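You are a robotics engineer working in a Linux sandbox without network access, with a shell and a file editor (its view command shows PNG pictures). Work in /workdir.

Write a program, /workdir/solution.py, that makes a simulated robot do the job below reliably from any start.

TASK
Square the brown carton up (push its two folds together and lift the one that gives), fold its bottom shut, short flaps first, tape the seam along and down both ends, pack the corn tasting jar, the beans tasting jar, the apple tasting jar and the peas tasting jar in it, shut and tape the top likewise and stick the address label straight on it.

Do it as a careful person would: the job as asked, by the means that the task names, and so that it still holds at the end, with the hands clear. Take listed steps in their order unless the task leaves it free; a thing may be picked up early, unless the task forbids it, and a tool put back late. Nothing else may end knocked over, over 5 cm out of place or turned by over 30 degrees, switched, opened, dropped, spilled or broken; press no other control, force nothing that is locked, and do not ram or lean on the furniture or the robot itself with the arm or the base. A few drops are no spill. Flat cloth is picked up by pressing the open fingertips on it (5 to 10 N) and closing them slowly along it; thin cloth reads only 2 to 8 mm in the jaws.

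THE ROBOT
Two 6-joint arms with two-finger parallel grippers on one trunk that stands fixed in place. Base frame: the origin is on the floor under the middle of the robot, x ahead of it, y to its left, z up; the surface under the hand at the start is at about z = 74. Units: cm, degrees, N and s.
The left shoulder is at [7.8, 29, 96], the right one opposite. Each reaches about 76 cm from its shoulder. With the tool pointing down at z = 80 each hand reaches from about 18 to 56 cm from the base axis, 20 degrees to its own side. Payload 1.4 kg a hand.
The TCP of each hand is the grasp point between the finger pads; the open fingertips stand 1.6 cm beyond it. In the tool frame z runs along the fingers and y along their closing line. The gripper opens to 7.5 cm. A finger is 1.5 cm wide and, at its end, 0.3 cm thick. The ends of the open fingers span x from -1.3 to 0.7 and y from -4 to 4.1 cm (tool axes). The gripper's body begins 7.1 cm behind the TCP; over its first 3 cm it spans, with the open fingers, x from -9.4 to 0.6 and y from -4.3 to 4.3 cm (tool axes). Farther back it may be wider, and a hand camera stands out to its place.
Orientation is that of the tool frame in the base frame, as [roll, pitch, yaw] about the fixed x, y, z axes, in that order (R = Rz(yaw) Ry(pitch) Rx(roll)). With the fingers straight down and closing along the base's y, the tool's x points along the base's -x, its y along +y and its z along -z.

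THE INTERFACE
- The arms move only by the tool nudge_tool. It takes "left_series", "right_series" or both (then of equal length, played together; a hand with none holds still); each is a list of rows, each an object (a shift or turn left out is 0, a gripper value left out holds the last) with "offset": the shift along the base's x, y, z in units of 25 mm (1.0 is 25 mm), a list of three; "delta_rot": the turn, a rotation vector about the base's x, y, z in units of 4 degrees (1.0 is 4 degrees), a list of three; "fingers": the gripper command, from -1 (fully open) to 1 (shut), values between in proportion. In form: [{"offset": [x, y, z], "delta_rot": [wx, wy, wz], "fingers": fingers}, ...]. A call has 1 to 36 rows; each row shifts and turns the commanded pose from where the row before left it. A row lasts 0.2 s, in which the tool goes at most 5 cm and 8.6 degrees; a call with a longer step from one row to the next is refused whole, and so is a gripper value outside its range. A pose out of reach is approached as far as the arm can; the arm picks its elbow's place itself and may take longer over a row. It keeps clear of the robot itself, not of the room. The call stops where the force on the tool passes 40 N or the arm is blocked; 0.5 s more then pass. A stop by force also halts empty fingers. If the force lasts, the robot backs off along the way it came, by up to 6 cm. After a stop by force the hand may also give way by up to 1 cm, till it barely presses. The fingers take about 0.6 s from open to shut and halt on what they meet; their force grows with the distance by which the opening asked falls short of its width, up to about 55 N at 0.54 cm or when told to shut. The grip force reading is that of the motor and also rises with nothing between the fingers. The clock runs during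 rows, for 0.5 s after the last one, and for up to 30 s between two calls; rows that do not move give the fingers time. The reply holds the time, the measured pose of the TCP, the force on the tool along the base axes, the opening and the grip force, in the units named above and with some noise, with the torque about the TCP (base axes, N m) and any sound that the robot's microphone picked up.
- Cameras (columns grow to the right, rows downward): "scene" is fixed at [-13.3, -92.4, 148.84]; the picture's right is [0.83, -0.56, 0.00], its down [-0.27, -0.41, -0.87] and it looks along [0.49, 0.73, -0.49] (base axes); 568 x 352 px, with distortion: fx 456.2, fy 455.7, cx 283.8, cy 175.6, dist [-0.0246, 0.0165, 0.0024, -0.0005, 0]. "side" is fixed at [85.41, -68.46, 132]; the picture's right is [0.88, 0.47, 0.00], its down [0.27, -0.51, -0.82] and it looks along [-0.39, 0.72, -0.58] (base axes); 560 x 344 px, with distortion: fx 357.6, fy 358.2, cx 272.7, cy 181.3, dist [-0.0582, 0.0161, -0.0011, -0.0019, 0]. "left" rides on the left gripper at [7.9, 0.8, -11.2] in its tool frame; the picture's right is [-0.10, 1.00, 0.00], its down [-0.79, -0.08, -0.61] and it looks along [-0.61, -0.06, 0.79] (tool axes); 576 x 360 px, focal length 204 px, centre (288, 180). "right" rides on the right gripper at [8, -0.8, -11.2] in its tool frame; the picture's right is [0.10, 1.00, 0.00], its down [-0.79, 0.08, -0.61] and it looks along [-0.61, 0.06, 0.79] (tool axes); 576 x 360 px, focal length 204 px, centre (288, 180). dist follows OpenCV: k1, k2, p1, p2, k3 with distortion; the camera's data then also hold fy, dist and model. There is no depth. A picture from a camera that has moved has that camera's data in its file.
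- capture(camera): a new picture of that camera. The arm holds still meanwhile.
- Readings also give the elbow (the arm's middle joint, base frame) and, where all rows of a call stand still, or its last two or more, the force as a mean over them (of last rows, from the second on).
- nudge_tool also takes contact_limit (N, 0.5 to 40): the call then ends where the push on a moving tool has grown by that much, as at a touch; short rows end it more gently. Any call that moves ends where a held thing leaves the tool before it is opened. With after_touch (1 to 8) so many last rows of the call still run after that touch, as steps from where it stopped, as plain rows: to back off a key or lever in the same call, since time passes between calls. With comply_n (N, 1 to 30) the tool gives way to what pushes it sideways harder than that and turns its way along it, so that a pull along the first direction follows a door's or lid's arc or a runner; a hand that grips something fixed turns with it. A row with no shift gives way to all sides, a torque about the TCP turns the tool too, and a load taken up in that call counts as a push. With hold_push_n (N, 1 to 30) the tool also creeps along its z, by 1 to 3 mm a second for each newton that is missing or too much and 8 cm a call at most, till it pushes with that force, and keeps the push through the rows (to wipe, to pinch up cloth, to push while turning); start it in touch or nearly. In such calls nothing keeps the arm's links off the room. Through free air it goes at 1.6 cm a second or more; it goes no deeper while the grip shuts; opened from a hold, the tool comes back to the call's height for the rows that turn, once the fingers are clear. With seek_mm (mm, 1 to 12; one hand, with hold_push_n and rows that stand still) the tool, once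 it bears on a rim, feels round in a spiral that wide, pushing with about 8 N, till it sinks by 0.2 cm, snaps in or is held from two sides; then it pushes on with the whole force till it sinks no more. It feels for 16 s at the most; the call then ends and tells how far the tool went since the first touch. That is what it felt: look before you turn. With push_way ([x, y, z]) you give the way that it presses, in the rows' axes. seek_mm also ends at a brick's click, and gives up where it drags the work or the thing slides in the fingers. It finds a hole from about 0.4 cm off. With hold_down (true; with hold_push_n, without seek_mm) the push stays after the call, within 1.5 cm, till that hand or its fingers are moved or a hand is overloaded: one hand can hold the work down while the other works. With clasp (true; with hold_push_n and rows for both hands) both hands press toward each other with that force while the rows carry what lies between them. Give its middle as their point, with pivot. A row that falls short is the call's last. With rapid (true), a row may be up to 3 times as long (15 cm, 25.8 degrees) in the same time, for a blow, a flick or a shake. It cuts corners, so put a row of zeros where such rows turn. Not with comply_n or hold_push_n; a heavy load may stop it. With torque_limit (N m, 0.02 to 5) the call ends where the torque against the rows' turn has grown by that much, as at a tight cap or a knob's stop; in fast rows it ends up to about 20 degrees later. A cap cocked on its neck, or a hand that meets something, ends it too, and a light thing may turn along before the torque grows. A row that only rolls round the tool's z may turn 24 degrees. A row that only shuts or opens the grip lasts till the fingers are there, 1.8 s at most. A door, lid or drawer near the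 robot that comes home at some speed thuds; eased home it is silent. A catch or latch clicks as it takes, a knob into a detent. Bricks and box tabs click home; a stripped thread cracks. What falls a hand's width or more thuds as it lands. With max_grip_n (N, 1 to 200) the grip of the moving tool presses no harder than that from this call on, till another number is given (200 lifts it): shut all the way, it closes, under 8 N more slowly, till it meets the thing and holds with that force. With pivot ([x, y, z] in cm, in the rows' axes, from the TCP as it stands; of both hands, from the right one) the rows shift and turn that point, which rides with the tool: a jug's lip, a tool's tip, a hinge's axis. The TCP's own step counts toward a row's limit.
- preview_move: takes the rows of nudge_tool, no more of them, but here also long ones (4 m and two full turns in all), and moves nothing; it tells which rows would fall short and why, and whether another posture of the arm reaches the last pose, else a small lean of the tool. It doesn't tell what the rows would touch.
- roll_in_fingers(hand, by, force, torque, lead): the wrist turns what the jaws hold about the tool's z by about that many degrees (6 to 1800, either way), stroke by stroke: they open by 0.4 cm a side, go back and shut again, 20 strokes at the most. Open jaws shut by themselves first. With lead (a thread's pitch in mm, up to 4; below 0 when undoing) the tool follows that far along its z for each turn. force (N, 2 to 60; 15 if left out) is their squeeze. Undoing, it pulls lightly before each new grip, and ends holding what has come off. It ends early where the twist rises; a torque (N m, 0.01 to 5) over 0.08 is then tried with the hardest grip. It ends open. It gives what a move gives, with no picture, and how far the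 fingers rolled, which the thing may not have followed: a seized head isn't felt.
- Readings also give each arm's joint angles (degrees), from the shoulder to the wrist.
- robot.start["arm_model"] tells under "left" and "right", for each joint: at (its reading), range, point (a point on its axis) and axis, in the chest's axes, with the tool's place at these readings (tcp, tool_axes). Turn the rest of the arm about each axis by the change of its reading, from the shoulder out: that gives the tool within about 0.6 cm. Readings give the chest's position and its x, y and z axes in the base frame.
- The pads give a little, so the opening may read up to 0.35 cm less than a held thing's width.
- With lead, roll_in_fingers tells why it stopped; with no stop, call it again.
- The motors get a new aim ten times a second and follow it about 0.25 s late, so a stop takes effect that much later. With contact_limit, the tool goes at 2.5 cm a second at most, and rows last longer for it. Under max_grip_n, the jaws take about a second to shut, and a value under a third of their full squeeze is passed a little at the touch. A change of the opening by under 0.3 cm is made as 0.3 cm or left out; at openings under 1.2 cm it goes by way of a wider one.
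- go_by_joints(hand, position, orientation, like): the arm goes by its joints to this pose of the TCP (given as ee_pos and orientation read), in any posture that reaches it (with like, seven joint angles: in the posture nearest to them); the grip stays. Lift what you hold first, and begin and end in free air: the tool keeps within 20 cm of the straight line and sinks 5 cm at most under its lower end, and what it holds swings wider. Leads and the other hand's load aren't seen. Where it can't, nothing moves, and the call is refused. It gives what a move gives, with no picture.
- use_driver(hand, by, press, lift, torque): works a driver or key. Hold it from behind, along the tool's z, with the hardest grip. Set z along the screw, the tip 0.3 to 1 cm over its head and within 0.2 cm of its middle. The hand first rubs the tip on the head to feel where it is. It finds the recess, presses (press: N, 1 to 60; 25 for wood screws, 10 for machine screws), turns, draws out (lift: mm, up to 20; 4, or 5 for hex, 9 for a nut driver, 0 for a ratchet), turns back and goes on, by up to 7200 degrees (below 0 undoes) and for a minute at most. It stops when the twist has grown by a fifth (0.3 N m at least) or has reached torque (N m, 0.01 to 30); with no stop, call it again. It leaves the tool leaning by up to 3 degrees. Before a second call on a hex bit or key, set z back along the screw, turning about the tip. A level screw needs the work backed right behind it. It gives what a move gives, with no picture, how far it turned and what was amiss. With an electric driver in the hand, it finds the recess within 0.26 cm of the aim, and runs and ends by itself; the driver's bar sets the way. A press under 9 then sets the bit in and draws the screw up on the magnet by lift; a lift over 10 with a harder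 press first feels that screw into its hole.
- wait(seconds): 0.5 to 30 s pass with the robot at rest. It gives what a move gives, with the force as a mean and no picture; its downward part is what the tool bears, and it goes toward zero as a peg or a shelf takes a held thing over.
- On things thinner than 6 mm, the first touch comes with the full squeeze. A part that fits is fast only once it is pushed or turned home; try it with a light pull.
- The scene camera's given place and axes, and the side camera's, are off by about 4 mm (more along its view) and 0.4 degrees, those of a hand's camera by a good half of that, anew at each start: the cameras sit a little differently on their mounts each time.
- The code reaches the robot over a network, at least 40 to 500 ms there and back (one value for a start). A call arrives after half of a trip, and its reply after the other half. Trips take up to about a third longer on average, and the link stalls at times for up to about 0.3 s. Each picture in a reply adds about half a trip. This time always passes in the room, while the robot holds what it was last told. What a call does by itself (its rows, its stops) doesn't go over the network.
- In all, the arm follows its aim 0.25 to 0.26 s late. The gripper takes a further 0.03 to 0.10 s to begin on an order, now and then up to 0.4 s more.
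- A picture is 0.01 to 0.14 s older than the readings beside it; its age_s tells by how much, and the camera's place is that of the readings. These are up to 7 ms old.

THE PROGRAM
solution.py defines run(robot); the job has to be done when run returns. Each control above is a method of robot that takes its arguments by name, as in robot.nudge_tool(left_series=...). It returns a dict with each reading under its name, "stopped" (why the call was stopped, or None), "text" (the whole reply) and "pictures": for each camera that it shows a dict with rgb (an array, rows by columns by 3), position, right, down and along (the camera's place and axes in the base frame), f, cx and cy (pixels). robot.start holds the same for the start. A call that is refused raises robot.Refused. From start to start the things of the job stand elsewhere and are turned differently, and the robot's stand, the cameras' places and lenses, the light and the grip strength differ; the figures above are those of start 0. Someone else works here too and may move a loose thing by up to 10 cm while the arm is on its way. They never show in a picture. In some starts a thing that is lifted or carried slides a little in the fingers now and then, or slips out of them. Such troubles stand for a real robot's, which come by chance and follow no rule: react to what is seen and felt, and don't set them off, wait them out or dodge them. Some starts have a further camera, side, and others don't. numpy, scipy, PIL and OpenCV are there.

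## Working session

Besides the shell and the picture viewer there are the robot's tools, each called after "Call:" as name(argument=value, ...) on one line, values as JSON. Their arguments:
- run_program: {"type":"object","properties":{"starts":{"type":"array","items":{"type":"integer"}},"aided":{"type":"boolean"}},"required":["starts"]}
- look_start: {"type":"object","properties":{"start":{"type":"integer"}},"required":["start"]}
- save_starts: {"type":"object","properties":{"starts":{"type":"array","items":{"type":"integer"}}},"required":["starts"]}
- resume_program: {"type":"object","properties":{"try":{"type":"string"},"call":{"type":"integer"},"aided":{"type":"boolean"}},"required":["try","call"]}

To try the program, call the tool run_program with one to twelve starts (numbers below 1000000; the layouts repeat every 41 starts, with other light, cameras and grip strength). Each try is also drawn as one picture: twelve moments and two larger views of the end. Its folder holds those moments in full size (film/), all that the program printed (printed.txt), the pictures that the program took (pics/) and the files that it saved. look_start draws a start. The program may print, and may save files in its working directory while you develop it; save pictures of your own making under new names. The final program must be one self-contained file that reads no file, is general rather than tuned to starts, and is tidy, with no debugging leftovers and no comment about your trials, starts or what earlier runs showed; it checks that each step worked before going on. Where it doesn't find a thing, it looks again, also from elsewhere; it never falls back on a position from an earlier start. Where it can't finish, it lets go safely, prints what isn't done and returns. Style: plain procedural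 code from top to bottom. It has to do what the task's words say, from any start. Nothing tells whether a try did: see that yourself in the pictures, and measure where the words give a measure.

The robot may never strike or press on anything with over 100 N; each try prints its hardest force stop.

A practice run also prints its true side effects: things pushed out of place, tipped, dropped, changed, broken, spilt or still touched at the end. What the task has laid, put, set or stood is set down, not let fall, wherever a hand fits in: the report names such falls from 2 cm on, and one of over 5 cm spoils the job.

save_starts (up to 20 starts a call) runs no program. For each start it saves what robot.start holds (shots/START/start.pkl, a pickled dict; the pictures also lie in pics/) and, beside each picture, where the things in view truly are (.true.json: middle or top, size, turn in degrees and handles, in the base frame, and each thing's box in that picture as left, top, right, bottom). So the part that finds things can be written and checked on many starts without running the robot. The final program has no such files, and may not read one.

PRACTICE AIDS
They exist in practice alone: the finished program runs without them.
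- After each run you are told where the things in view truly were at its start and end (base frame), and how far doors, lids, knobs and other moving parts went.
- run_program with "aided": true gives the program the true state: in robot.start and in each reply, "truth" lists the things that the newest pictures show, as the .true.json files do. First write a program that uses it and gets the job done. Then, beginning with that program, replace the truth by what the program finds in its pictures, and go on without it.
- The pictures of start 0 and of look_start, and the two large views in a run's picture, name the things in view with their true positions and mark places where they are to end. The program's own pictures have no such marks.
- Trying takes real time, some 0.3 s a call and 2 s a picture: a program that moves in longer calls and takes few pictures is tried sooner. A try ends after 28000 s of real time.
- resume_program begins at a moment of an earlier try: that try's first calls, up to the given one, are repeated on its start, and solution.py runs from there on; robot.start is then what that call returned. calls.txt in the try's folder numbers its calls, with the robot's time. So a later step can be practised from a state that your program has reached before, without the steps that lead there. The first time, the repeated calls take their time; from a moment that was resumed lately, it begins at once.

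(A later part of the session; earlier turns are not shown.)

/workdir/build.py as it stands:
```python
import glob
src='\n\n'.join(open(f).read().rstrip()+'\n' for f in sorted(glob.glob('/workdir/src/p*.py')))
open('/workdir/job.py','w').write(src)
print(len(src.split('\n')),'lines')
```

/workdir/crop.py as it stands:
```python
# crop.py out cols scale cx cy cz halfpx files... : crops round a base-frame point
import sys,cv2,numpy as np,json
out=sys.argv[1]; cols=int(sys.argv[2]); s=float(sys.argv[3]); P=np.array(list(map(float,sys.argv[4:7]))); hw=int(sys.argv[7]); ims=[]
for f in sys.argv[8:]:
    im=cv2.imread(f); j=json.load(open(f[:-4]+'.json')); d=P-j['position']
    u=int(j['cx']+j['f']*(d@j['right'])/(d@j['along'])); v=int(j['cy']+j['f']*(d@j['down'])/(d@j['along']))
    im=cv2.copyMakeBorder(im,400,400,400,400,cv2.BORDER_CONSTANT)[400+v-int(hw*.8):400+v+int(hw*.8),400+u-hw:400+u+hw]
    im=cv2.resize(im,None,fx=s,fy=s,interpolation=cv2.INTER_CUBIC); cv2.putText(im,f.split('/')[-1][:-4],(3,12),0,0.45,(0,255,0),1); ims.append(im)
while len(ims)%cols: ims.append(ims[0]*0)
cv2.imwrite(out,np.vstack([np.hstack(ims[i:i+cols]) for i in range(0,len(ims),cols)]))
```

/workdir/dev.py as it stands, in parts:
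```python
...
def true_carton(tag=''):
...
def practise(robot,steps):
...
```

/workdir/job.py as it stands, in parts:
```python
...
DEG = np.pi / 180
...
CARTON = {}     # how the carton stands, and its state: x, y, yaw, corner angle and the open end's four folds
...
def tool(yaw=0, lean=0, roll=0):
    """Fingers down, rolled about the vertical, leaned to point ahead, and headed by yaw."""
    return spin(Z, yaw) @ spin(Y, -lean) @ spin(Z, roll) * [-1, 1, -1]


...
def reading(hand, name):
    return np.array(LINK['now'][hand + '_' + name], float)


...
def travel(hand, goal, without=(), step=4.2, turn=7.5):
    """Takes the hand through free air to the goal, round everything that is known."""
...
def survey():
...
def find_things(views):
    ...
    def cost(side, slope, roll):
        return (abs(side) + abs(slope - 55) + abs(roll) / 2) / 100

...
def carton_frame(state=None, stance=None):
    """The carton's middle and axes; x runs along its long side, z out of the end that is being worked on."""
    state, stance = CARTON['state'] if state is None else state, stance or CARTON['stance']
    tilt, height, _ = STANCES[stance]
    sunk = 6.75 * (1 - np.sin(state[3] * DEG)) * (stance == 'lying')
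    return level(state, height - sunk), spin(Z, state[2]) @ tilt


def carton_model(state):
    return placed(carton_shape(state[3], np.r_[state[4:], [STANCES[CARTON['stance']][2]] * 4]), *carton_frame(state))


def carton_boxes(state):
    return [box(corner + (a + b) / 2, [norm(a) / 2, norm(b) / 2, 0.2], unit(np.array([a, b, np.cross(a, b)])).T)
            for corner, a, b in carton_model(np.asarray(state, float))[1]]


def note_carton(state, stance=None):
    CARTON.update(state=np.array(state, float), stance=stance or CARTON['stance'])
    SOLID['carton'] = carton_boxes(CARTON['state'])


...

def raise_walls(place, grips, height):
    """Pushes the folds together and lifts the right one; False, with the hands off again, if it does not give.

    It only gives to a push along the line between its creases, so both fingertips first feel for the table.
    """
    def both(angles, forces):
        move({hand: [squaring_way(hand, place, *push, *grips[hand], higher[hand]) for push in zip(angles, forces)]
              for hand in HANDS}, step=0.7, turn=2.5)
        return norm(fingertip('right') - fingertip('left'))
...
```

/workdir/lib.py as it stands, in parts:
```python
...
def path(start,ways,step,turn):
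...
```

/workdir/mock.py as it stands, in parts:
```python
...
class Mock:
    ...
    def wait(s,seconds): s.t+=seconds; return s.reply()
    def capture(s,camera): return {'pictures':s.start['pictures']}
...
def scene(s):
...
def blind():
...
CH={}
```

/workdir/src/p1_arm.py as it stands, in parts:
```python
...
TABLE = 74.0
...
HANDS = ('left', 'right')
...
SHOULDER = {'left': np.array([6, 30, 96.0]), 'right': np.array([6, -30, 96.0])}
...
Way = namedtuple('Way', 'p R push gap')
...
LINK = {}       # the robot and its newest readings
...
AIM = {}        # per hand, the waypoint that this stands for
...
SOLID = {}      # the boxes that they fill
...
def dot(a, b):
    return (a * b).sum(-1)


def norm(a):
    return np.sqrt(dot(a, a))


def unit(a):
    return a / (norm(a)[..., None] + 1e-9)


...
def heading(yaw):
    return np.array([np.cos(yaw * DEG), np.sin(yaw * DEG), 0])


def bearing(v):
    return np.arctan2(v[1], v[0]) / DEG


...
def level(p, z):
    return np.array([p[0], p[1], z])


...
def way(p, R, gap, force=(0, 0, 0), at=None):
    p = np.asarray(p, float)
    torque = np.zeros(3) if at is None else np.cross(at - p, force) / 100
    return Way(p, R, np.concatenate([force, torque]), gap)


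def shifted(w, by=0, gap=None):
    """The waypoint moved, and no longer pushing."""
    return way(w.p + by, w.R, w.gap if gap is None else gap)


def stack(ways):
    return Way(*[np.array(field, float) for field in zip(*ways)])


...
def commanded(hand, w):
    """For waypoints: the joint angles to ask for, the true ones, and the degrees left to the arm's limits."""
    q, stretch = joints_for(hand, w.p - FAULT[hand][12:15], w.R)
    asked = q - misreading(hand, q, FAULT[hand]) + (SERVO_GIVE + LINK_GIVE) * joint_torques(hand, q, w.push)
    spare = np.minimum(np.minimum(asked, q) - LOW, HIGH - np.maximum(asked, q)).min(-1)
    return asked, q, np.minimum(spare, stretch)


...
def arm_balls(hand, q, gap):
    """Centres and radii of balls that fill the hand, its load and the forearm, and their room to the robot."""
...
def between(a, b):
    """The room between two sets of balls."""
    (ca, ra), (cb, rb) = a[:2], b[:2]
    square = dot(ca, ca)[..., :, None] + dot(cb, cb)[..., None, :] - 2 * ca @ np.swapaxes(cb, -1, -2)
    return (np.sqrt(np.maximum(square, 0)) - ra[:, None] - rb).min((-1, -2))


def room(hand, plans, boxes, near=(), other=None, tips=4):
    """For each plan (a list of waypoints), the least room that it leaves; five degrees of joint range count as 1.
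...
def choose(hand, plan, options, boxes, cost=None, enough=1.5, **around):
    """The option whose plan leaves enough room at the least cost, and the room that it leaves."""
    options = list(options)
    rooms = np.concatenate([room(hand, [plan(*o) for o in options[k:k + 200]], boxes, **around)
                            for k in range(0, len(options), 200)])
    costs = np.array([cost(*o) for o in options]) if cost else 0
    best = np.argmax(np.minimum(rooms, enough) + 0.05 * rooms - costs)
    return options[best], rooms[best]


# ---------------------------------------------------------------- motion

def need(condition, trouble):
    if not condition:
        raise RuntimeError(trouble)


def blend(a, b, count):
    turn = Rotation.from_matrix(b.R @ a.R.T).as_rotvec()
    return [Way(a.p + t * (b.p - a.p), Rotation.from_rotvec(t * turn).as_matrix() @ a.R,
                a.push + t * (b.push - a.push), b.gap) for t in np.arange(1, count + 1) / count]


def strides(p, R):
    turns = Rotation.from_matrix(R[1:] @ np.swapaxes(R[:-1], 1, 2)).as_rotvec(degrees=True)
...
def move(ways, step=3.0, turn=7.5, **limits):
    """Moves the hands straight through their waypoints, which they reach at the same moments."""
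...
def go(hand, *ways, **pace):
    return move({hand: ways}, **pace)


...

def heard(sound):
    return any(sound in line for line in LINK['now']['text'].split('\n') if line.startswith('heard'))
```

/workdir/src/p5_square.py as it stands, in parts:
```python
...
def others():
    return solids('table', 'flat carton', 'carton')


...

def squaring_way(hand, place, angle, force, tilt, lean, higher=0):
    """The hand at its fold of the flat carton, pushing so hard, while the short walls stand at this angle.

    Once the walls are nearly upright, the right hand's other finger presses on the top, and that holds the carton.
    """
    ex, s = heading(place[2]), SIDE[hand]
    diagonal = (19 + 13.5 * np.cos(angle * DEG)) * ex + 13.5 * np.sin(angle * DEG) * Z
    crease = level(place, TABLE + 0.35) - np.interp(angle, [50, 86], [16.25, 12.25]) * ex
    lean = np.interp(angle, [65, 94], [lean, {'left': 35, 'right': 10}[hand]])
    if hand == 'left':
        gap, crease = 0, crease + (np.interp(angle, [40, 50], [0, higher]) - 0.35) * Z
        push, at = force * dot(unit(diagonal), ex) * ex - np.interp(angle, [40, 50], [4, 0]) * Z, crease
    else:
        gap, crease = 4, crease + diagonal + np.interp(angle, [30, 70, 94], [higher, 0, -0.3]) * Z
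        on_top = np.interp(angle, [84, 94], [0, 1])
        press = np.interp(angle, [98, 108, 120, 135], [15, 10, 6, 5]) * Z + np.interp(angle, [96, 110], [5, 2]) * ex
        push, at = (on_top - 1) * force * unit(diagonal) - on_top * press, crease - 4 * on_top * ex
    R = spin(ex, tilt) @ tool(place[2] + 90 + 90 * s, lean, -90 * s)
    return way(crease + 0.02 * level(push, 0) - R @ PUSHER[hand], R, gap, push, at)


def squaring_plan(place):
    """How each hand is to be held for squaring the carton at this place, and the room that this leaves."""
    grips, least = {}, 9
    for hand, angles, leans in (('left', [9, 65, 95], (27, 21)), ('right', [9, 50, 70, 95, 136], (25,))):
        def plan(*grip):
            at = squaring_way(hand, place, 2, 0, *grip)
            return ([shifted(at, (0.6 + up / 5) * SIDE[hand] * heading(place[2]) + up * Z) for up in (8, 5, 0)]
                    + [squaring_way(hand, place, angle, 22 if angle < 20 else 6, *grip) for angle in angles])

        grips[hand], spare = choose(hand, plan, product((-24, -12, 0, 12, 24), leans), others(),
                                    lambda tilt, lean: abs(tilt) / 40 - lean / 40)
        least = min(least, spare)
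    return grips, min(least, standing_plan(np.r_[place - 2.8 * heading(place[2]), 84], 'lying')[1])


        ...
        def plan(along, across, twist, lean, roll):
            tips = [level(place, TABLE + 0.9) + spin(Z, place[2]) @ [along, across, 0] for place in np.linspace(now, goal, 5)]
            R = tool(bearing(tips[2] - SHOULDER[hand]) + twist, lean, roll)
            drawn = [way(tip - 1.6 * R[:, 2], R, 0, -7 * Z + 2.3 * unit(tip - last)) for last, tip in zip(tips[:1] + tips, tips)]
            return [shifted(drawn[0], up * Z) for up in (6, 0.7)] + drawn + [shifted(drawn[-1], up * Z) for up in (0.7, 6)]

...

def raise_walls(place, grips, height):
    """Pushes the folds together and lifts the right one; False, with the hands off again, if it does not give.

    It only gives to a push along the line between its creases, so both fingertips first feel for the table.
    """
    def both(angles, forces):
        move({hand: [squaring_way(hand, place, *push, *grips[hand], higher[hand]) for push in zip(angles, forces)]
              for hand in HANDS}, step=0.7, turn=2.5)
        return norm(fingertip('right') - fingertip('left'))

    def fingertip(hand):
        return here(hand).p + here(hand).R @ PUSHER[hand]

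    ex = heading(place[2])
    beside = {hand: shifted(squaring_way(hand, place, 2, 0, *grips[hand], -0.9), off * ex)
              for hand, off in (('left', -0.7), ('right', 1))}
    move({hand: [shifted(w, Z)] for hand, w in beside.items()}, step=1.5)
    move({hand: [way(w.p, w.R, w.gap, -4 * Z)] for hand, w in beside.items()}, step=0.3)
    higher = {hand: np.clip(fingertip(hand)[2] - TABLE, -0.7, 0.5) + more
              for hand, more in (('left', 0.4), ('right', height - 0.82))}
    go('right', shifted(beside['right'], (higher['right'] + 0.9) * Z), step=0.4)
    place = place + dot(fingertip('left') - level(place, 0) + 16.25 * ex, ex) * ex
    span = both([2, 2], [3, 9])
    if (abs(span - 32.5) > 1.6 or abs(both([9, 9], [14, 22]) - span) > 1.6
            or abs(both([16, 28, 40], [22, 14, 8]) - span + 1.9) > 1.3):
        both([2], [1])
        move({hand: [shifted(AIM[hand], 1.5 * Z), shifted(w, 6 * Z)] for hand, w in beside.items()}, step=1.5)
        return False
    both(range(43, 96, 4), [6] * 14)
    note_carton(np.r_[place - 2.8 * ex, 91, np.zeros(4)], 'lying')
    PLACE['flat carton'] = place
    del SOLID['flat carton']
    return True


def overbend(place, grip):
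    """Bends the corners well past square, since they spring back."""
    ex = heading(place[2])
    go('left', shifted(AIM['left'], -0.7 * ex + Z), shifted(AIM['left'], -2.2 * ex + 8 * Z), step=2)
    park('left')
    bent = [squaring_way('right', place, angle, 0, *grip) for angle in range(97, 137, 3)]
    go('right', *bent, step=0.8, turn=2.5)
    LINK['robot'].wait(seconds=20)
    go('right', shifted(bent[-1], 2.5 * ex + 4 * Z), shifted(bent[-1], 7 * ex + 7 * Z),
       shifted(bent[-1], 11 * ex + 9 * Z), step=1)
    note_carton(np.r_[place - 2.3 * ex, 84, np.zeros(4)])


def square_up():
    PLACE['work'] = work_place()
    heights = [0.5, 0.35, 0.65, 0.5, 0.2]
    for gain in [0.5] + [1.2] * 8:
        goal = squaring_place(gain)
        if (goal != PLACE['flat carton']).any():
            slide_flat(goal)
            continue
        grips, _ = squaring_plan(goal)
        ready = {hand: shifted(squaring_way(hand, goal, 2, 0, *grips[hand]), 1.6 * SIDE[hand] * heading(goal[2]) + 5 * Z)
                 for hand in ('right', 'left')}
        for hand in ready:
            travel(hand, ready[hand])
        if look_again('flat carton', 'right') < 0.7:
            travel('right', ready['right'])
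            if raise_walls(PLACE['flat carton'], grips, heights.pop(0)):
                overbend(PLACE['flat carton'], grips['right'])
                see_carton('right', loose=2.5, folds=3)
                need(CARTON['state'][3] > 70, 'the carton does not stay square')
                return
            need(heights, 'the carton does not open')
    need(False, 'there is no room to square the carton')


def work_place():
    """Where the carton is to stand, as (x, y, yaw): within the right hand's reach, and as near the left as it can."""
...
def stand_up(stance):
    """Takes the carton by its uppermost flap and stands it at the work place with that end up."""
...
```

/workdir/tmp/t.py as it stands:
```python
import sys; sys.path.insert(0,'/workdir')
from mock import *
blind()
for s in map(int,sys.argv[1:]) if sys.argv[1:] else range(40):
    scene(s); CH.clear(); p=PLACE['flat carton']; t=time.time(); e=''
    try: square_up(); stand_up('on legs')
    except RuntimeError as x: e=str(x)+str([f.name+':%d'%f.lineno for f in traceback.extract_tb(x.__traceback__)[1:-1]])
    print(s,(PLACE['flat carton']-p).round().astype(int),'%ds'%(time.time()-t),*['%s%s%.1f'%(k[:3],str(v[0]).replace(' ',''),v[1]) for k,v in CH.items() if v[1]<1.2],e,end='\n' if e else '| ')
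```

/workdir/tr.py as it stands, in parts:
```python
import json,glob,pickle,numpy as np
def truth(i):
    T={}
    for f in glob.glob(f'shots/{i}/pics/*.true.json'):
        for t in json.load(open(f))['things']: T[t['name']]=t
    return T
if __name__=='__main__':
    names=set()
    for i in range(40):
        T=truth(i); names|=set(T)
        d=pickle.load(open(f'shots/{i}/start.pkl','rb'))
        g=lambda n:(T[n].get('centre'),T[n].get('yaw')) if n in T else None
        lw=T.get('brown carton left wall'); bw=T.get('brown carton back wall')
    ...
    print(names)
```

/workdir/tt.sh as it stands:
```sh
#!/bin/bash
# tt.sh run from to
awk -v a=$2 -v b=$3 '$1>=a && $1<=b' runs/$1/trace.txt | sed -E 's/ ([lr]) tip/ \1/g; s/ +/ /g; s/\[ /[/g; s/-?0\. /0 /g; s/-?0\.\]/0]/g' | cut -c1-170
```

Call:
resume_program(try="080_start21", call=46, aided=true)

```text
start 21: the program ran to its end; ended at 232 s after 101 calls; force stops 0; side effects: none; picture: runs/082_start21/film.png
truly, at the start (base frame, cm): corn tasting jar middle [35.7, 5.9, 77.9], turned -99.0 degrees; brown carton inside top [44.8, -22.8, 81.1], turned -123.0 degrees; beans tasting jar middle [34.4, -3.0, 77.9], turned -99.0 degrees; apple tasting jar middle [44.2, 4.6, 77.9], turned -99.0 degrees; peas tasting jar middle [42.9, -4.3, 77.9], turned -99.0 degrees; address label middle [54.8, 2.1, 81.5], turned -86.0 degrees; brown carton left bottom flap middle [43.3, -18.5, 74.8], turned to 0.0 degrees (shut 90.0, open 0.0); brown carton front bottom flap middle [41.4, -20.6, 74.2], turned to 0.0 degrees (shut 90.0, open 0.0); tasting jar board middle [39.3, 0.8, 74.4], turned -99.0 degrees; brown carton back bottom flap middle [34.1, -31.9, 75.0], turned to 0.0 degrees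 (shut 90.0, open 0.0); brown carton left wall middle [49.7, -22.7, 74.8], turned to 2.0 degrees (shut 90.0, open 0.0); brown carton right bottom flap middle [32.9, -34.5, 74.4], turned to -0.0 degrees (shut 90.0, open 0.0); brown carton back wall middle [40.8, -36.3, 75.0], turned to 178.0 degrees (shut 90.0, open 0.0); brown carton right wall middle [39.3, -38.6, 74.4], turned to 2.0 degrees (shut 90.0, open 0.0); brown carton left top flap middle [56.0, -26.8, 74.8], turned to 0.0 degrees (shut 90.0, open 0.0); brown carton front top flap middle [54.9, -29.3, 74.2], turned to 0.0 degrees (shut 90.0, open 0.0)
truly, at the end (base frame, cm): corn tasting jar middle [35.7, 6.1, 77.9], turned -98.0 degrees; brown carton inside top [36.5, -23.2, 81.1], turned -67.0 degrees; beans tasting jar middle [34.4, -2.8, 77.9], turned -98.0 degrees; apple tasting jar middle [44.2, 4.8, 77.9], turned -98.0 degrees; peas tasting jar middle [42.9, -4.1, 77.9], turned -98.0 degrees; address label middle [54.8, 2.1, 81.5], turned -86.0 degrees; brown carton left wall middle [39.1, -19.1, 74.8], turned to 2.0 degrees (shut 90.0, open 0.0); brown carton right wall middle [46.4, -36.7, 74.4], turned to 2.0 degrees (shut 90.0, open 0.0); brown carton left bottom flap middle [32.1, -22.0, 74.8], turned to 0.2 degrees (shut 90.0, open 0.0); brown carton back wall middle [45.4, -34.1, 75.0], turned to 178.0 degrees (shut 90.0, open 0.0); brown carton right bottom flap middle [39.4, -39.6, 74.4], turned to 0.0 degrees (shut 90.0, open 0.0); brown carton left top flap middle [46.2, -16.2, 74.8], turned to 0.5 degrees (shut 90.0, open 0.0); brown carton right top flap middle [53.5, -33.8, 74.4], turned to 0.0 degrees (shut 90.0, open 0.0); brown carton front bottom flap middle [32.8, -24.7, 74.2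], turned to 0.1 degrees (shut 90.0, open 0.0); red tape gun middle [44.1, -58.0, 76.9], turned 0.0 degrees; brown carton back bottom flap middle [38.0, -37.2, 75.0], turned to 0.0 degrees (shut 90.0, open 0.0)
truly, parts that move: brown carton left bottom flap turns from 90 (shut) to 0 (open) degrees: 0 at the start, 0 to 0.4 on the way, 0.2 at the end; brown carton front bottom flap turns from 90 (shut) to 0 (open) degrees: 0 at the start, 0 to 0.1 on the way, 0.1 at the end; brown carton back bottom flap turns from 90 (shut) to 0 (open) degrees: 0 at the start, 0 to 0 on the way, 0 at the end; brown carton left wall turns from 90 (shut) to 0 (open) degrees: 2 at the start, 2 to 2 on the way, 2 at the end; brown carton right bottom flap turns from 90 (shut) to 0 (open) degrees: -0 at the start, -0 to -0 on the way, 0 at the end; brown carton back wall turns from 90 (shut) to 0 (open) degrees: 178 at the start, 178 to 178 on the way, 178 at the end; brown carton right wall turns from 90 (shut) to 0 (open) degrees: 2 at the start, 2 to 2 on the way, 2 at the end; brown carton left top flap turns from 90 (shut) to 0 (open) degrees: 0 at the start, 0 to 0.5 on the way, 0.5 at the end
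FAILED squared n145 RuntimeError('there is no room to square the carton') [('need', 288)]
```

```bash
cd /workdir && ./tt.sh 082_start21 46 145 | grep -v -e travel -e slide | sed -E 's/ T\[[^]]*\]//g; s/ w[0-9.]+//g; s/settle flat carton//; s/raise_walls//' | head -34
```

```text
53  3 [44.1 -30.8 -123.2] 0.49
60  3 [42.3 -28.7 -79.4] 0.36
67  3 [42.4 -28.8 -80.2] 0.48
74  3 [43.8 -30 -69.1] 0.45
79  3 [43.8 -29.9 -69.1] 0.45
81  l[37.9 -13.8 75.1] d[0 0 0.1] F[-1 2 1] r[49. -44.4 75.8] d[-0.1 0.1 0 ] F[1 0 1]
82  l[37.7 -13.5 74.3] d[-0.2 0.2 0.3] F[-4 5 13] r[49.1 -44.4 75.4] d[-0.1 0.1 0.7] F[-2 -2 12]
83  r[49. -44.2 75.8] d[-0.1 0.2 -0.1] F[-2 1 0]
84  l[37.3 -13.3 74.2] d[-0.5 0.3 0.2] F[-7 10 7] r[48.6 -42.5 75.6] d[0.2 -0.1 -0.3] F[1 -6 2]
85  l[36.9 -13. 74. ] d[-0.9 0.8 0.1] F[-7 16 6] r[48.9 -42.7 76.5] d[0.7 -0.6 -1. ] F[6 -18 0]
86  l[37.4 -13.4 74.2] d[-0.4 0.2 0.2] F[-5 9 10] r[48.6 -41.5 83. ] d[1.3 -1.9 -0.9] F[4 -10 2]
87  l[37.7 -13.4 74.3] d[-0.1 0.1 0.3] F[-3 3 14] r[48.2 -42.7 75.7] d[-0.2 -0.2 -0.2] F[-2 1 0]
88  l[37.9 -13.7 79.9] d[0 0 -0.1] F[1 0 -1] r[49.1 -44.5 80.8] d[-0.1 0 0 ] F[-2 1 1]
93  3 [43.5 -28.7 -68.9] 0.43
98  3 [43.5 -28.7 -68.8] 0.45
100  l[37.4 -12.4 75. ] d[-0.1 0.2 0.1] F[-1 1 0] r[48.8 -43.2 75.9] d[-0.1 0 0.1] F[0 0 0]
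101  l[37.3 -12.3 74.3] d[-0.2 0.3 0.3] F[-4 6 14] r[48.9 -43.2 75.4] d[0 0 0.6] F[-1 -3 14]
102  r[48.9 -43. 75.6] d[-0.1 0.1 -0.1] F[-2 1 0]
103  l[36.9 -12.1 74.2] d[-0.5 0.2 0.2] F[-7 11 8] r[48. -41.4 75.4] d[-0.2 -0.2 -0.3] F[4 -10 2]
104  l[36.5 -11.8 74. ] d[-1. 0.8 0 ] F[-8 18 2] r[48.4 -41.5 76.3] d[0.4 -0.7 -1. ] F[7 -18 -1]
105  l[37. -12.2 74.2] d[-0.4 0.2 0.3] F[-3 6 7] r[47.9 -40.4 82.9] d[0.8 -2.1 -1. ] F[3 -12 1]
106  l[37.4 -12.3 74.4] d[0 0 0.4] F[-4 4 9] r[48. -41.3 75.6] d[-0.1 -0.1 -0.1] F[-2 0 1]
107  l[37.6 -12.5 80 ] d[0.1 0 0 ] F[0 1 -1] r[48.8 -43.2 80.6] d[-0.1 -0.1 -0.1] F[-2 2 1]
112  3 [43. -27.5 -68.8] 0.44
119  3 [43. -27.5 -69. ] 0.46
126  3 [42.7 -29.4 -67.2] 0.45
131  3 [42.6 -29.2 -67.2] 0.45
133  l[36.3 -13.2 75.2] d[0.1 0 0.2] F[-2 2 0] r[48.4 -43.4 75.7] d[-0.1 0.1 -0.1] F[-1 0 2]
134  l[36. -13. 74.3] d[-0.2 0.2 0.4] F[-3 5 12] r[48.5 -43.4 75.4] d[0 0.1 0.6] F[0 -6 16]
135  r[48.4 -43.3 75.8] d[-0.1 0.2 -0.2] F[-1 1 0]
136  l[35.7 -12.8 74.2] d[-0.4 0.3 0.3] F[-4 7 9] r[47.6 -41.7 75.6] d[-0.1 -0.2 -0.4] F[4 -10 2]
137  l[35.2 -12.6 74. ] d[-1. 0.7 0.1] F[-10 19 3] r[47.8 -41.9 76.5] d[0.3 -0.7 -1.1] F[8 -20 0]
138  l[35.7 -12.8 74.2] d[-0.4 0.2 0.3] F[-5 8 7] r[47.3 -40.8 82.9] d[0.8 -2.1 -1.1] F[3 -10 2]
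139  l[36. -13. 74.4] d[0 0 0.4] F[-2 2 12] r[47.5 -41.7 75.7] d[-0.1 0 -0.2] F[-3 1 0]
```

```bash
cd /workdir && python3 - <<'E'
s=open('src/p5_square.py').read()
a=s.index("    ex = heading(place[2])\n    beside = "); b=s.index("        both([2], [1])")
s=s[:a]+'''    def hands_at(heights, push=0):
        move({hand: [way(w.p + heights[hand] * Z, w.R, w.gap, -push * Z)] for hand, w in beside.items()}, step=0.3)
        return {hand: np.clip(fingertip(hand)[2] - TABLE, -0.9, 1.6) for hand in HANDS}

    ex = heading(place[2])
    beside = {hand: shifted(squaring_way(hand, place, 2, 0, *grips[hand], -0.82), off * ex)
              for hand, off in (('left', -0.6), ('right', 0.8))}
    move({hand: [shifted(w, Z)] for hand, w in beside.items()}, step=1.5)
    table = hands_at(hands_at({'left': 0, 'right': 0}, 5), 2.5)
    wanted = {'left': table['left'] - 0.3, 'right': table['right'] + height}
    wanted['right'] += 0.7 * (wanted['right'] - hands_at(wanted)['right'])
    hands_at(wanted)
    go('right', shifted(AIM['right'], -1.6 * ex), step=0.4)
    higher = {'left': table['left'] + 0.3, 'right': wanted['right'] - 0.82}
    place = place + dot(fingertip('left') - level(place, 0) + 16.25 * ex, ex) * ex
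    span = both([2, 2], [8, 9])
    if (abs(span - 32.5) > 1.6 or abs(both([9, 9], [22, 22]) - span) > 1.6
            or abs(both([16, 28, 40], [22, 14, 8]) - span + 1.9) > 1.3):
'''+s[b:]
s=s.replace("(('left', [9, 65, 95], (27, 21))","(('left', [9, 65, 95], (33, 27))")
s=s.replace("heights = [0.5, 0.35, 0.65, 0.5, 0.2]","heights = [0.6, 0.45, 0.75, 0.6, 0.3, 0.9]").replace("[1.2] * 8","[1.2] * 11")
s=s.replace("    LINK['robot'].wait(seconds=20)\n","    pause(15)\n")
s=s.replace('"""Bends the corners well past square, since they spring back."""','"""Bends the corners well past square and holds them there, since they spring back."""')
print(s[s.index("def raise_walls"):s.index("def overbend")])
open('src/p5_square.py','w').write(s)
s=open('src/p1_arm.py').read()
s=s.replace('''def heard(sound):''','''def pause(seconds):
    count = int(np.ceil(seconds / 30))
    for _ in range(count):
        LINK['now'] = LINK['robot'].wait(seconds=seconds / count)


def heard(sound):''')
open('src/p1_arm.py','w').write(s)
E
```

```text
def raise_walls(place, grips, height):
    """Pushes the folds together and lifts the right one; False, with the hands off again, if it does not give.

    It only gives to a push along the line between its creases, so both fingertips first feel for the table.
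    """
    def both(angles, forces):
        move({hand: [squaring_way(hand, place, *push, *grips[hand], higher[hand]) for push in zip(angles, forces)]
              for hand in HANDS}, step=0.7, turn=2.5)
        return norm(fingertip('right') - fingertip('left'))

    def fingertip(hand):
        return here(hand).p + here(hand).R @ PUSHER[hand]

    def hands_at(heights, push=0):
        move({hand: [way(w.p + heights[hand] * Z, w.R, w.gap, -push * Z)] for hand, w in beside.items()}, step=0.3)
        return {hand: np.clip(fingertip(hand)[2] - TABLE, -0.9, 1.6) for hand in HANDS}

    ex = heading(place[2])
    beside = {hand: shifted(squaring_way(hand, place, 2, 0, *grips[hand], -0.82), off * ex)
              for hand, off in (('left', -0.6), ('right', 0.8))}
    move({hand: [shifted(w, Z)] for hand, w in beside.items()}, step=1.5)
    table = hands_at(hands_at({'left': 0, 'right': 0}, 5), 2.5)
    wanted = {'left': table['left'] - 0.3, 'right': table['right'] + height}
    wanted['right'] += 0.7 * (wanted['right'] - hands_at(wanted)['right'])
    hands_at(wanted)
    go('right', shifted(AIM['right'], -1.6 * ex), step=0.4)
    higher = {'left': table['left'] + 0.3, 'right': wanted['right'] - 0.82}
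    place = place + dot(fingertip('left') - level(place, 0) + 16.25 * ex, ex) * ex
    span = both([2, 2], [8, 9])
    if (abs(span - 32.5) > 1.6 or abs(both([9, 9], [22, 22]) - span) > 1.6
            or abs(both([16, 28, 40], [22, 14, 8]) - span + 1.9) > 1.3):
        both([2], [1])
        move({hand: [shifted(AIM[hand], 1.5 * Z), shifted(w, 6 * Z)] for hand, w in beside.items()}, step=1.5)
        return False
    both(range(43, 96, 4), [6] * 14)
    note_carton(np.r_[place - 2.8 * ex, 91, np.zeros(4)], 'lying')
    PLACE['flat carton'] = place
    del SOLID['flat carton']
    return True
```

```bash
cd /workdir && sed -i 's/np.interp(angle, \[40, 50\], \[0, higher\]) - 0.35) \* Z/higher - np.interp(angle, [40, 50], [0.95, 0.35])) * Z/' src/p5_square.py && python3 build.py && cat > solution.py <<'E'
import sys; sys.path.insert(0,'/workdir')
from dev import *
def creep():
    o,ax=carton_frame(); yaw=CARTON['state'][2]
    def w(a,r=4.5):
        R=tool(yaw,np.interp(a,[0,60],[30,10]),0); h=o+ax@[-9.68,0,4.18]
        d=ax@[np.sin(a*DEG),0,np.cos(a*DEG)]; n=ax@[-np.cos(a*DEG),0,np.sin(a*DEG)]
        return way(h+r*d+0.2*n-R@[0.2,0,1.6],R,0,-4*n*(a>5))
    travel('right',shifted(w(-25),3*Z)); go('right',*[w(a) for a in range(-25,40,10)],step=1)
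    for T in (1,10,20,30,60,120):
        go('right',*[w(a) for a in range(40,101,10)],step=1); pause(T); LINK['robot'].capture(camera='right'); true_carton('held %d F%s'%(T,reading('right','force')))
        go('right',*[w(a) for a in range(100,29,-10)],step=1); LINK['robot'].capture(camera='right'); true_carton('free')
    pause(60); LINK['robot'].capture(camera='right'); true_carton('later')
def run(robot): practise(robot,[('found',lambda:find_things(survey())),('squared',square_up),('stood',lambda:stand_up('on legs'))]+[('creep',creep)]*(robot.start['clock']>150))
E
python3 tmp/t.py 9 21 19 34 37 38; cat > tmp/t3.py <<'E'
import sys; sys.path.insert(0,'/workdir')
from mock import *
import solution
solution.true_carton=lambda t:0
scene(9); blind(); square_up(); stand_up('on legs'); solution.creep()
E
python3 tmp/t3.py
```

```text
1276 lines
9 [0 1 0] 0s | 21 [-5  1 58] 27s squ(24,27)1.1 squ(24,25)0.6 | 19 [ 0  6 44] 19s | 34 [ -5   2 -48] 7s squ(24,25)0.7 | 37 [-11  -3  11] 10s squ(0,27)0.5 sta(0,1,180,35,0.4)0.6 | 38 [ -2  -1 -14] 2s | 
```

Call:
resume_program(try="081_start9", call=88, aided=true)

```text
start 9: the program ran to its end; ended at 504 s after 40 calls; force stops 0; side effects: none; picture: runs/083_start9/film.png
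truly, at the start (base frame, cm): corn tasting jar middle [33.4, 30.4, 77.9], turned -100.0 degrees; brown carton inside top [35.9, -7.3, 81.1], turned -117.0 degrees; beans tasting jar middle [31.9, 21.5, 77.9], turned -100.0 degrees; apple tasting jar middle [41.9, 28.9, 77.9], turned -100.0 degrees; peas tasting jar middle [40.4, 20.1, 77.9], turned -100.0 degrees; address label middle [51.4, 14.8, 81.5], turned -93.0 degrees; brown carton left bottom flap middle [33.9, -3.1, 74.8], turned to 0.0 degrees (shut 90.0, open 0.0); brown carton front bottom flap middle [32.3, -5.4, 74.2], turned to 0.0 degrees (shut 90.0, open 0.0); brown carton left wall middle [40.7, -6.6, 74.8], turned to 2.0 degrees (shut 90.0, open 0.0); brown carton back bottom flap middle [26.1, -17.4, 75.0], turned to 0.0 degrees (shut 90.0, open 0.0); brown carton right bottom flap middle [25.2, -20.1, 74.4], turned to -0.0 degrees (shut 90.0, open 0.0); brown carton back wall middle [33.3, -21.1, 75.0], turned to 178.0 degrees (shut 90.0, open 0.0); tasting jar board middle [36.9, 25.2, 74.4], turned -100.0 degrees; brown carton left top flap middle [47.4, -10.1, 74.8], turned to 0.0 degrees (shut 90.0, open 0.0); brown carton front top flap middle [46.5, -12.7, 74.2], turned to 0.0 degrees (shut 90.0, open 0.0); brown carton right wall middle [32.0, -23.6, 74.4], turned to 2.0 degrees (shut 90.0, open 0.0)
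truly, at the end (base frame, cm): brown carton middle [51.7, -1.9, 85.4], turned -176.0 degrees; corn tasting jar middle [33.4, 30.4, 77.9], turned -100.0 degrees; brown carton inside top [52.2, -8.8, 89.4], turned -176.0 degrees; beans tasting jar middle [31.9, 21.5, 77.9], turned -100.0 degrees; apple tasting jar middle [41.9, 28.9, 77.9], turned -100.0 degrees; peas tasting jar middle [40.4, 20.1, 77.9], turned -100.0 degrees; address label middle [51.4, 14.8, 81.5], turned -93.0 degrees; brown carton right bottom flap middle [42.2, -9.5, 93.0], turned to 11.1 degrees (shut 90.0, open 0.0); brown carton right wall middle [41.5, -9.5, 85.4], turned to 81.5 degrees (shut 90.0, open 0.0); brown carton back bottom flap middle [50.7, -16.1, 93.4], turned to -5.7 degrees (shut 90.0, open 0.0); brown carton right top flap middle [41.5, -9.4, 77.8], turned to 0.0 degrees (shut 90.0, open 0.0); brown carton front bottom flap middle [51.7, -1.9, 93.4], turned to 0.1 degrees (shut 90.0, open 0.0); brown carton back wall middle [50.7, -15.7, 85.4], turned to 98.5 degrees (shut 90.0, open 0.0); tasting jar board middle [36.9, 25.2, 74.4], turned -100.0 degrees; brown carton back top flap middle [50.7, -15.8, 77.4], turned to -0.8 degrees (shut 90.0, open 0.0); brown carton front top flap middle [51.7, -2.0, 77.4], turned to 1.4 degrees (shut 90.0, open 0.0)
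truly, parts that move: brown carton left bottom flap turns from 90 (shut) to 0 (open) degrees: 0 at the start, 0 to 0 on the way, -0 at the end; brown carton front bottom flap turns from 90 (shut) to 0 (open) degrees: 0 at the start, 0 to 0.1 on the way, 0.1 at the end; brown carton left wall turns from 90 (shut) to 0 (open) degrees: 2 at the start, 2 to 135 on the way, 89.7 at the end; brown carton back bottom flap turns from 90 (shut) to 0 (open) degrees: 0 at the start, -21.7 to 0 on the way, -5.7 at the end; brown carton right bottom flap turns from 90 (shut) to 0 (open) degrees: -0 at the start, -0 to 11.2 on the way, 11.1 at the end; brown carton back wall turns from 90 (shut) to 0 (open) degrees: 178 at the start, 45 to 178 on the way, 98.5 at the end; brown carton left top flap turns from 90 (shut) to 0 (open) degrees: 0 at the start, 0 to 4 on the way, 1.3 at the end; brown carton front top flap turns from 90 (shut) to 0 (open) degrees: 0 at the start, 0 to 1.4 on the way, 1.4 at the end
held 1 F[-0.2  0.8  1.7] n93 t168 est 41.4 -9.5 y4 s90 1 0 1 -5 | true d9.8 0.7 0.1 r0 0 0 s81 ? 0 11 -6
free n95 t171 est 41.4 -9.5 y4 s90 1 0 1 -5 | true d9.8 0.7 0.1 r0 0 0 s81 ? 0 11 -6
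held 10 F[0.  0.2 1.6] n98 t183 est 41.4 -9.5 y4 s90 1 0 1 -5 | true d9.8 0.7 0.1 r0 0 0 s81 ? 0 11 -6
free n100 t186 est 41.4 -9.5 y4 s90 1 0 1 -5 | true d9.8 0.7 0.1 r0 0 0 s81 ? 0 11 -6
held 20 F[0.3 0.8 0.1] n103 t209 est 41.4 -9.5 y4 s90 1 0 1 -5 | true d9.8 0.7 0.1 r0 0 0 s81 ? 0 11 -6
free n105 t211 est 41.4 -9.5 y4 s90 1 0 1 -5 | true d9.8 0.7 0.1 r0 0 0 s81 ? 0 11 -6
held 30 F[-1.   0.4  0.5] n108 t244 est 41.4 -9.5 y4 s90 1 0 1 -5 | true d9.8 0.7 0.1 r0 0 0 s81 ? 0 11 -6
free n110 t247 est 41.4 -9.5 y4 s90 1 0 1 -5 | true d9.8 0.7 0.1 r0 0 0 s81 ? 0 11 -6
held 60 F[-0.1 -0.8  0. ] n114 t310 est 41.4 -9.5 y4 s90 1 0 1 -5 | true d9.8 0.7 0.1 r0 0 0 s81 ? 0 11 -6
free n116 t313 est 41.4 -9.5 y4 s90 1 0 1 -5 | true d9.8 0.7 0.1 r0 0 0 s81 ? 0 11 -6
held 120 F[-0.9  0.1 -0.1] n122 t438 est 41.4 -9.5 y4 s90 1 0 1 -5 | true d9.8 0.7 0.1 r0 0 0 s81 ? 0 11 -6
free n124 t440 est 41.4 -9.5 y4 s90 1 0 1 -5 | true d9.8 0.7 0.1 r0 0 0 s81 ? 0 11 -6
later n127 t502 est 41.4 -9.5 y4 s90 1 0 1 -5 | true d9.8 0.7 0.1 r0 0 0 s81 ? 0 11 -6
== creep n128 t503
```

Call:
resume_program(try="080_start21", call=46, aided=true)

```text
start 21: the program ran to its end; ended at 153 s after 37 calls; force stops 1, the hardest at 40 N; side effects: none; picture: runs/084_start21/film.png
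truly, at the start (base frame, cm): corn tasting jar middle [35.7, 5.9, 77.9], turned -99.0 degrees; brown carton inside top [44.8, -22.8, 81.1], turned -123.0 degrees; beans tasting jar middle [34.4, -3.0, 77.9], turned -99.0 degrees; apple tasting jar middle [44.2, 4.6, 77.9], turned -99.0 degrees; peas tasting jar middle [42.9, -4.3, 77.9], turned -99.0 degrees; address label middle [54.8, 2.1, 81.5], turned -86.0 degrees; brown carton left bottom flap middle [43.3, -18.5, 74.8], turned to 0.0 degrees (shut 90.0, open 0.0); brown carton front bottom flap middle [41.4, -20.6, 74.2], turned to 0.0 degrees (shut 90.0, open 0.0); tasting jar board middle [39.3, 0.8, 74.4], turned -99.0 degrees; brown carton back bottom flap middle [34.1, -31.9, 75.0], turned to 0.0 degrees (shut 90.0, open 0.0); brown carton left wall middle [49.7, -22.7, 74.8], turned to 2.0 degrees (shut 90.0, open 0.0); brown carton right bottom flap middle [32.9, -34.5, 74.4], turned to -0.0 degrees (shut 90.0, open 0.0); brown carton back wall middle [40.8, -36.3, 75.0], turned to 178.0 degrees (shut 90.0, open 0.0); brown carton right wall middle [39.3, -38.6, 74.4], turned to 2.0 degrees (shut 90.0, open 0.0); brown carton left top flap middle [56.0, -26.8, 74.8], turned to 0.0 degrees (shut 90.0, open 0.0); brown carton front top flap middle [54.9, -29.3, 74.2], turned to 0.0 degrees (shut 90.0, open 0.0)
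truly, at the end (base frame, cm): corn tasting jar middle [35.7, 5.9, 77.9], turned -99.0 degrees; brown carton inside top [38.1, -25.0, 81.1], turned -68.0 degrees; beans tasting jar middle [34.4, -3.0, 77.9], turned -99.0 degrees; apple tasting jar middle [44.2, 4.6, 77.9], turned -99.0 degrees; peas tasting jar middle [42.9, -4.3, 77.9], turned -99.0 degrees; address label middle [54.8, 2.1, 81.5], turned -86.0 degrees; brown carton right wall middle [47.8, -38.6, 74.4], turned to 2.0 degrees (shut 90.0, open 0.0); brown carton left wall middle [40.8, -20.9, 74.8], turned to 2.0 degrees (shut 90.0, open 0.0); brown carton back wall middle [46.8, -36.0, 75.0], turned to 178.0 degrees (shut 90.0, open 0.0); brown carton right bottom flap middle [40.8, -41.4, 74.4], turned to 0.0 degrees (shut 90.0, open 0.0); brown carton right top flap middle [54.9, -35.8, 74.4], turned to 0.0 degrees (shut 90.0, open 0.0); brown carton left bottom flap middle [33.7, -23.8, 74.8], turned to 0.2 degrees (shut 90.0, open 0.0); brown carton left top flap middle [47.9, -18.1, 74.8], turned to 0.0 degrees (shut 90.0, open 0.0); brown carton back bottom flap middle [39.4, -39.0, 75.0], turned to 0.0 degrees (shut 90.0, open 0.0); brown carton back top flap middle [54.3, -33.1, 75.0], turned to 0.0 degrees (shut 90.0, open 0.0); red tape gun middle [44.1, -58.0, 76.9], turned 0.0 degrees
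truly, parts that move: brown carton left bottom flap turns from 90 (shut) to 0 (open) degrees: 0 at the start, 0 to 0.4 on the way, 0.2 at the end; brown carton front bottom flap turns from 90 (shut) to 0 (open) degrees: 0 at the start, 0 to 0.1 on the way, 0.1 at the end; brown carton back bottom flap turns from 90 (shut) to 0 (open) degrees: 0 at the start, 0 to 0 on the way, 0 at the end; brown carton left wall turns from 90 (shut) to 0 (open) degrees: 2 at the start, 2 to 2 on the way, 2 at the end; brown carton right bottom flap turns from 90 (shut) to 0 (open) degrees: -0 at the start, -0 to -0 on the way, 0 at the end; brown carton back wall turns from 90 (shut) to 0 (open) degrees: 178 at the start, 178 to 178 on the way, 178 at the end; brown carton right wall turns from 90 (shut) to 0 (open) degrees: 2 at the start, 2 to 2 on the way, 2 at the end; brown carton left top flap turns from 90 (shut) to 0 (open) degrees: 0 at the start, 0 to 0 on the way, 0 at the end
  STOP 81 stopped in row 4 (left hand): the force on the tool passed its limit at 40 N (th
  NOTE 81 stops so far: 1, the hardest at 40 N
FAILED squared n81 RuntimeError('a move was cut short') [('raise_walls', 1186), ('move', 343), ('need', 288)]
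```

```bash
cd /workdir && ./tt.sh 084_start21 76 82; ls runs/084_start21/pics | tail -4; python3 crop.py tmp/a.png 2 3 33 -10 84 85 $(ls runs/084_start21/pics/*.png | tail -2)
```

```text
76 travel l[37.6 -12.9 78.3] d[-0.1 0 -0.1] F[0 1 0] T[0 0 0] w0.0
79 settle flat carton 3 [43.9 -29.9 -69. ] 0.45
80 travel r[49.5 -44.9 80.7] d[0 0 0] F[-1 0 0] T[0 0 0] w4.0
81 raise_walls l[37.9 -14. 74.5] d[0 0 0] F[0 0 0] T[-0.1 0 0 ] w0.0 r[49.1 -44.2 76.4] d[0 0 0] F[0 -1 0] T[0 0 0] w4.0
099_scene.json
099_scene.png
100_side.json
100_side.png
```

View /workdir/tmp/a.png

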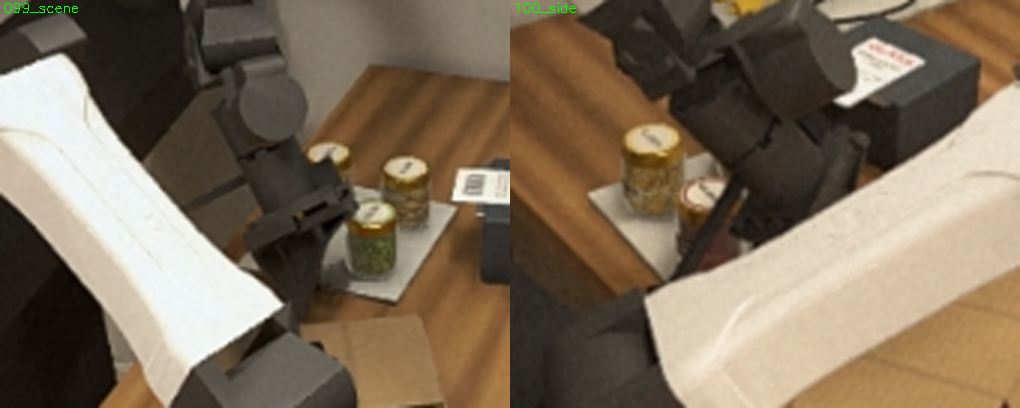

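```bash
cd /workdir && python3 - <<'E'
s=open('src/p5_square.py').read()
s=s.replace("tilt, lean, higher=0):","tilt, lean, height=0.3):")
s=s.replace("(higher - np.interp(angle, [40, 50], [0.95, 0.35])) * Z","(height + np.interp(angle, [40, 50], [-0.35, 0.3])) * Z")
s=s.replace("[higher, 0, -0.3]","[height - 0.82, 0, -0.3]").replace("*grips[hand], -0.82)","*grips[hand], 0)")
s=s.replace("    higher = {'left': table['left'] + 0.3, 'right': wanted['right'] - 0.82}\n","").replace("higher[hand])","wanted[hand])")
s=s.replace("[shifted(w, Z)] for hand, w in beside","[shifted(w, 1.3 * Z)] for hand, w in beside")
open('src/p5_square.py','w').write(s)
s=open('src/p1_arm.py').read()
s=s.replace('''    options = list(options)
    rooms = np.concatenate([room(hand, [plan(*o) for o in options[k:k + 200]], boxes, **around)
                            for k in range(0, len(options), 200)])
    costs = np.array([cost(*o) for o in options]) if cost else 0
    best = np.argmax(np.minimum(rooms, enough) + 0.05 * rooms - costs)
    return options[best], rooms[best]
''','''    options = list(options)
    rooms = np.concatenate([room(hand, [plan(*o) for o in options[k:k + 200]], boxes, **around)
                            for k in range(0, len(options), 200)])
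    costs = np.array([cost(*o) for o in options]) if cost else 0
    best = np.argmax(np.minimum(rooms, enough) + 0.05 * rooms - costs)
    return options[best], rooms[best]


def choose_pair(plan, options, boxes, near):
    """For each hand, the option with which both hands' plans leave the most room, also between the two."""
    options, rooms, best, balls = list(options), {}, {}, {}
    for hand in HANDS:
        plans = [plan(hand, *o) for o in options]
        rooms[hand] = room(hand, plans, boxes, near)
        best[hand] = np.argsort(-rooms[hand])[:90]
        w = stack([stack(plans[k]) for k in best[hand]])
        balls[hand] = arm_balls(hand, commanded(hand, w)[1], w.gap)
    apart = np.array([between((centres, balls['left'][1]), balls['right']).min(-1) for centres in balls['left'][0]])
    each = np.broadcast_arrays(apart / 2 - 0.5, rooms['left'][best['left'], None], rooms['right'][best['right']])
    pair = np.unravel_index(np.argmin(np.exp(-2 * np.array(each)).sum(0)), apart.shape)
    return {hand: options[best[hand][k]] for hand, k in zip(HANDS, pair)}
''')
open('src/p1_arm.py','w').write(s)
open('src/p6_fold.py','w').write('''# ---------------------------------------------------------------- folding the flaps

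FINGERTIP = np.array([0.2, 0, 1.6])
SHORT_FLAPS = {'left': 2, 'right': 0}       # the flaps count from the far one, round to the left
LONG_FLAPS = {'left': 1, 'right': 3}


def folded(flaps, angle):
    state = CARTON['state'].copy()
    state[4 + np.array(list(flaps.values()))] = angle
    return state


def flap_way(hand, flaps, angle, R):
    """The shut fingers pushing on the outside of the hand's flap, which stands at this angle."""
    corner, along, reach = carton_model(folded(flaps, angle))[1][3 * flaps[hand] + 1]
    out = unit(np.cross(along, reach))
    spot = corner + along / 2 + np.interp(angle, [50, 90], [4.8, 4]) * unit(reach) + 0.25 * out
    return way(spot - R @ FINGERTIP, R, 0, -np.interp(angle, [0, 30, 90], [0, 0.2, 0.35]) * norm(along) * out, spot)


def folding_ways(flaps, last):
    """For each hand, its way down to its flap, on with it till it stands at the last angle, and up again."""
    def pose(hand, twist, lean, roll):
        ahead = bearing(carton_frame()[0] - SHOULDER[hand])
        return tool(ahead + twist, lean, roll - twist)

    def turned(w, R):
        return Way(w.p + (w.R - R) @ FINGERTIP, R, w.push, w.gap)

    def ending(hand, *grip):
        ways = [turned(w, pose(hand, *grip)) for w in path[hand][-3:]]
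        return ways + [shifted(ways[-1], 3 * Z - 5 * ways[-1].R[:, 2])]

    def whole(hand, grip, last_grip, off):
        ways = [turned(w, pose(hand, *g)) for w, g in zip(path[hand][:-3], np.linspace(grip, last_grip, 5))]
        before = shifted(ways[0], off * unit(level(ways[0].p - ways[-1].p, 0)))
        return [shifted(before, 3.5 * Z), before] + ways + ending(hand, *last_grip)

    angles = np.linspace(min(CARTON['state'][4 + k] for k in flaps.values()), last, 7)
    path = {hand: [flap_way(hand, flaps, angle, tool()) for angle in angles] for hand in HANDS}
    carton = [carton_boxes(folded(flaps, angle)) for angle in np.r_[angles[0], angles[0], angles, 70]]
    options = [(0, 0, roll) for roll in range(-90, 91, 30)]
    options += product(range(-120, 121, 30), (12, 24, 36, 50), range(-90, 91, 30))
    last_grips = choose_pair(ending, options, others(), carton[-4:])
    ways = {}
    for hand in ('right', 'left'):
        own = 3 * flaps[hand] + 1
        grip, _ = choose(hand, lambda grip, off: whole(hand, grip, last_grips[hand], off), product(options, (1.5, 2.5)), others(),
                         lambda grip, off: norm(np.subtract(grip, last_grips[hand]) * [0.5, 1, 1]) / 200 + off / 10,
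                         near=[boxes[:own] + boxes[own + 1:] if k in (2, 3) else boxes for k, boxes in enumerate(carton)],
                         other=ways.get('right'))
        ways[hand] = whole(hand, grip[0], last_grips[hand], grip[1])
    return ways


def fold(flaps, last, seconds):
    """Folds two opposite flaps at once, so that the pushes cancel, and holds them till their creases have set."""
    ways = folding_ways(flaps, last)
    for hand in ways:
        travel(hand, ways[hand][0])
    move({hand: ways[hand][1:-1] for hand in HANDS}, step=0.7, turn=3)
    pause(seconds)
    move({hand: ways[hand][-1:] for hand in HANDS}, step=1)
    note_carton(folded(flaps, 85))
    return ways
''')
E
python3 build.py; cat > tmp/t3.py <<'E'
import sys; sys.path.insert(0,'/workdir')
from mock import *
blind(); c0=job.choose_pair
def cp(*a):
    r=c0(*a); print(r,end=' '); return r
job.choose_pair=cp
for s in (9,21,37):
  for st in ('on legs','upright'):
    scene(s); del SOLID['flat carton']; note_carton(np.r_[work_place(),90,0,0,0,0],st)
    for fl,last in ((SHORT_FLAPS,105),(LONG_FLAPS,92)):
        CH.clear(); t=time.time(); w=fold(fl,last,1); B=[arm_balls(h,commanded(h,stack(w[h]))[1],0) for h in HANDS]
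        print(s,st,*['%s %.1f'%v for v in CH.values()],'apart %.1f'%between(*B).min(),'%ds'%(time.time()-t))
E
python3 tmp/t3.py
```

```text
1358 lines
{'left': (0, 36, -90), 'right': (60, 24, 60)} 9 on legs ((30, 24, 60), 1.5) 1.4 ((0, 36, -90), 1.5) 1.5 apart 4.5 2s
{'left': (0, 24, 90), 'right': (30, 36, -30)} 9 on legs ((30, 36, -30), 1.5) 2.8 ((0, 24, 90), 1.5) 2.8 apart 4.9 1s
{'left': (60, 50, 90), 'right': (60, 24, 60)} 9 upright ((60, 36, 60), 1.5) 1.5 ((30, 50, 90), 1.5) 1.7 apart 7.2 1s
{'left': (0, 24, 90), 'right': (30, 36, -30)} 9 upright ((30, 36, -30), 1.5) 2.8 ((0, 24, 90), 1.5) 2.8 apart 4.9 1s
{'left': (0, 50, -60), 'right': (30, 24, 60)} 21 on legs ((30, 24, 60), 1.5) 1.4 ((0, 50, -60), 1.5) 1.4 apart 4.6 1s
{'left': (0, 36, 90), 'right': (30, 36, -30)} 21 on legs ((30, 36, -30), 1.5) 2.8 ((0, 36, 90), 1.5) 2.3 apart 5.1 1s
{'left': (30, 50, 30), 'right': (60, 24, 60)} 21 upright ((60, 36, 60), 1.5) 1.5 ((30, 50, 30), 1.5) 2.0 apart 4.4 1s
{'left': (0, 36, 90), 'right': (30, 36, -30)} 21 upright ((30, 36, -30), 1.5) 2.8 ((0, 36, 90), 1.5) 2.4 apart 5.1 1s
{'left': (0, 50, -60), 'right': (30, 24, 60)} 37 on legs ((30, 24, 60), 1.5) 1.4 ((0, 50, -60), 1.5) 1.5 apart 5.0 1s
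{'left': (0, 36, 60), 'right': (30, 24, -60)} 37 on legs ((30, 24, -60), 1.5) 2.8 ((0, 36, 60), 1.5) 2.8 apart 4.9 1s
{'left': (30, 50, 30), 'right': (60, 24, 60)} 37 upright ((60, 36, 60), 1.5) 1.5 ((30, 50, 30), 1.5) 2.0 apart 5.0 1s
{'left': (0, 24, 90), 'right': (30, 36, -30)} 37 upright ((30, 36, -30), 1.5) 2.8 ((0, 24, 90), 1.5) 2.8 apart 4.9 1s
```

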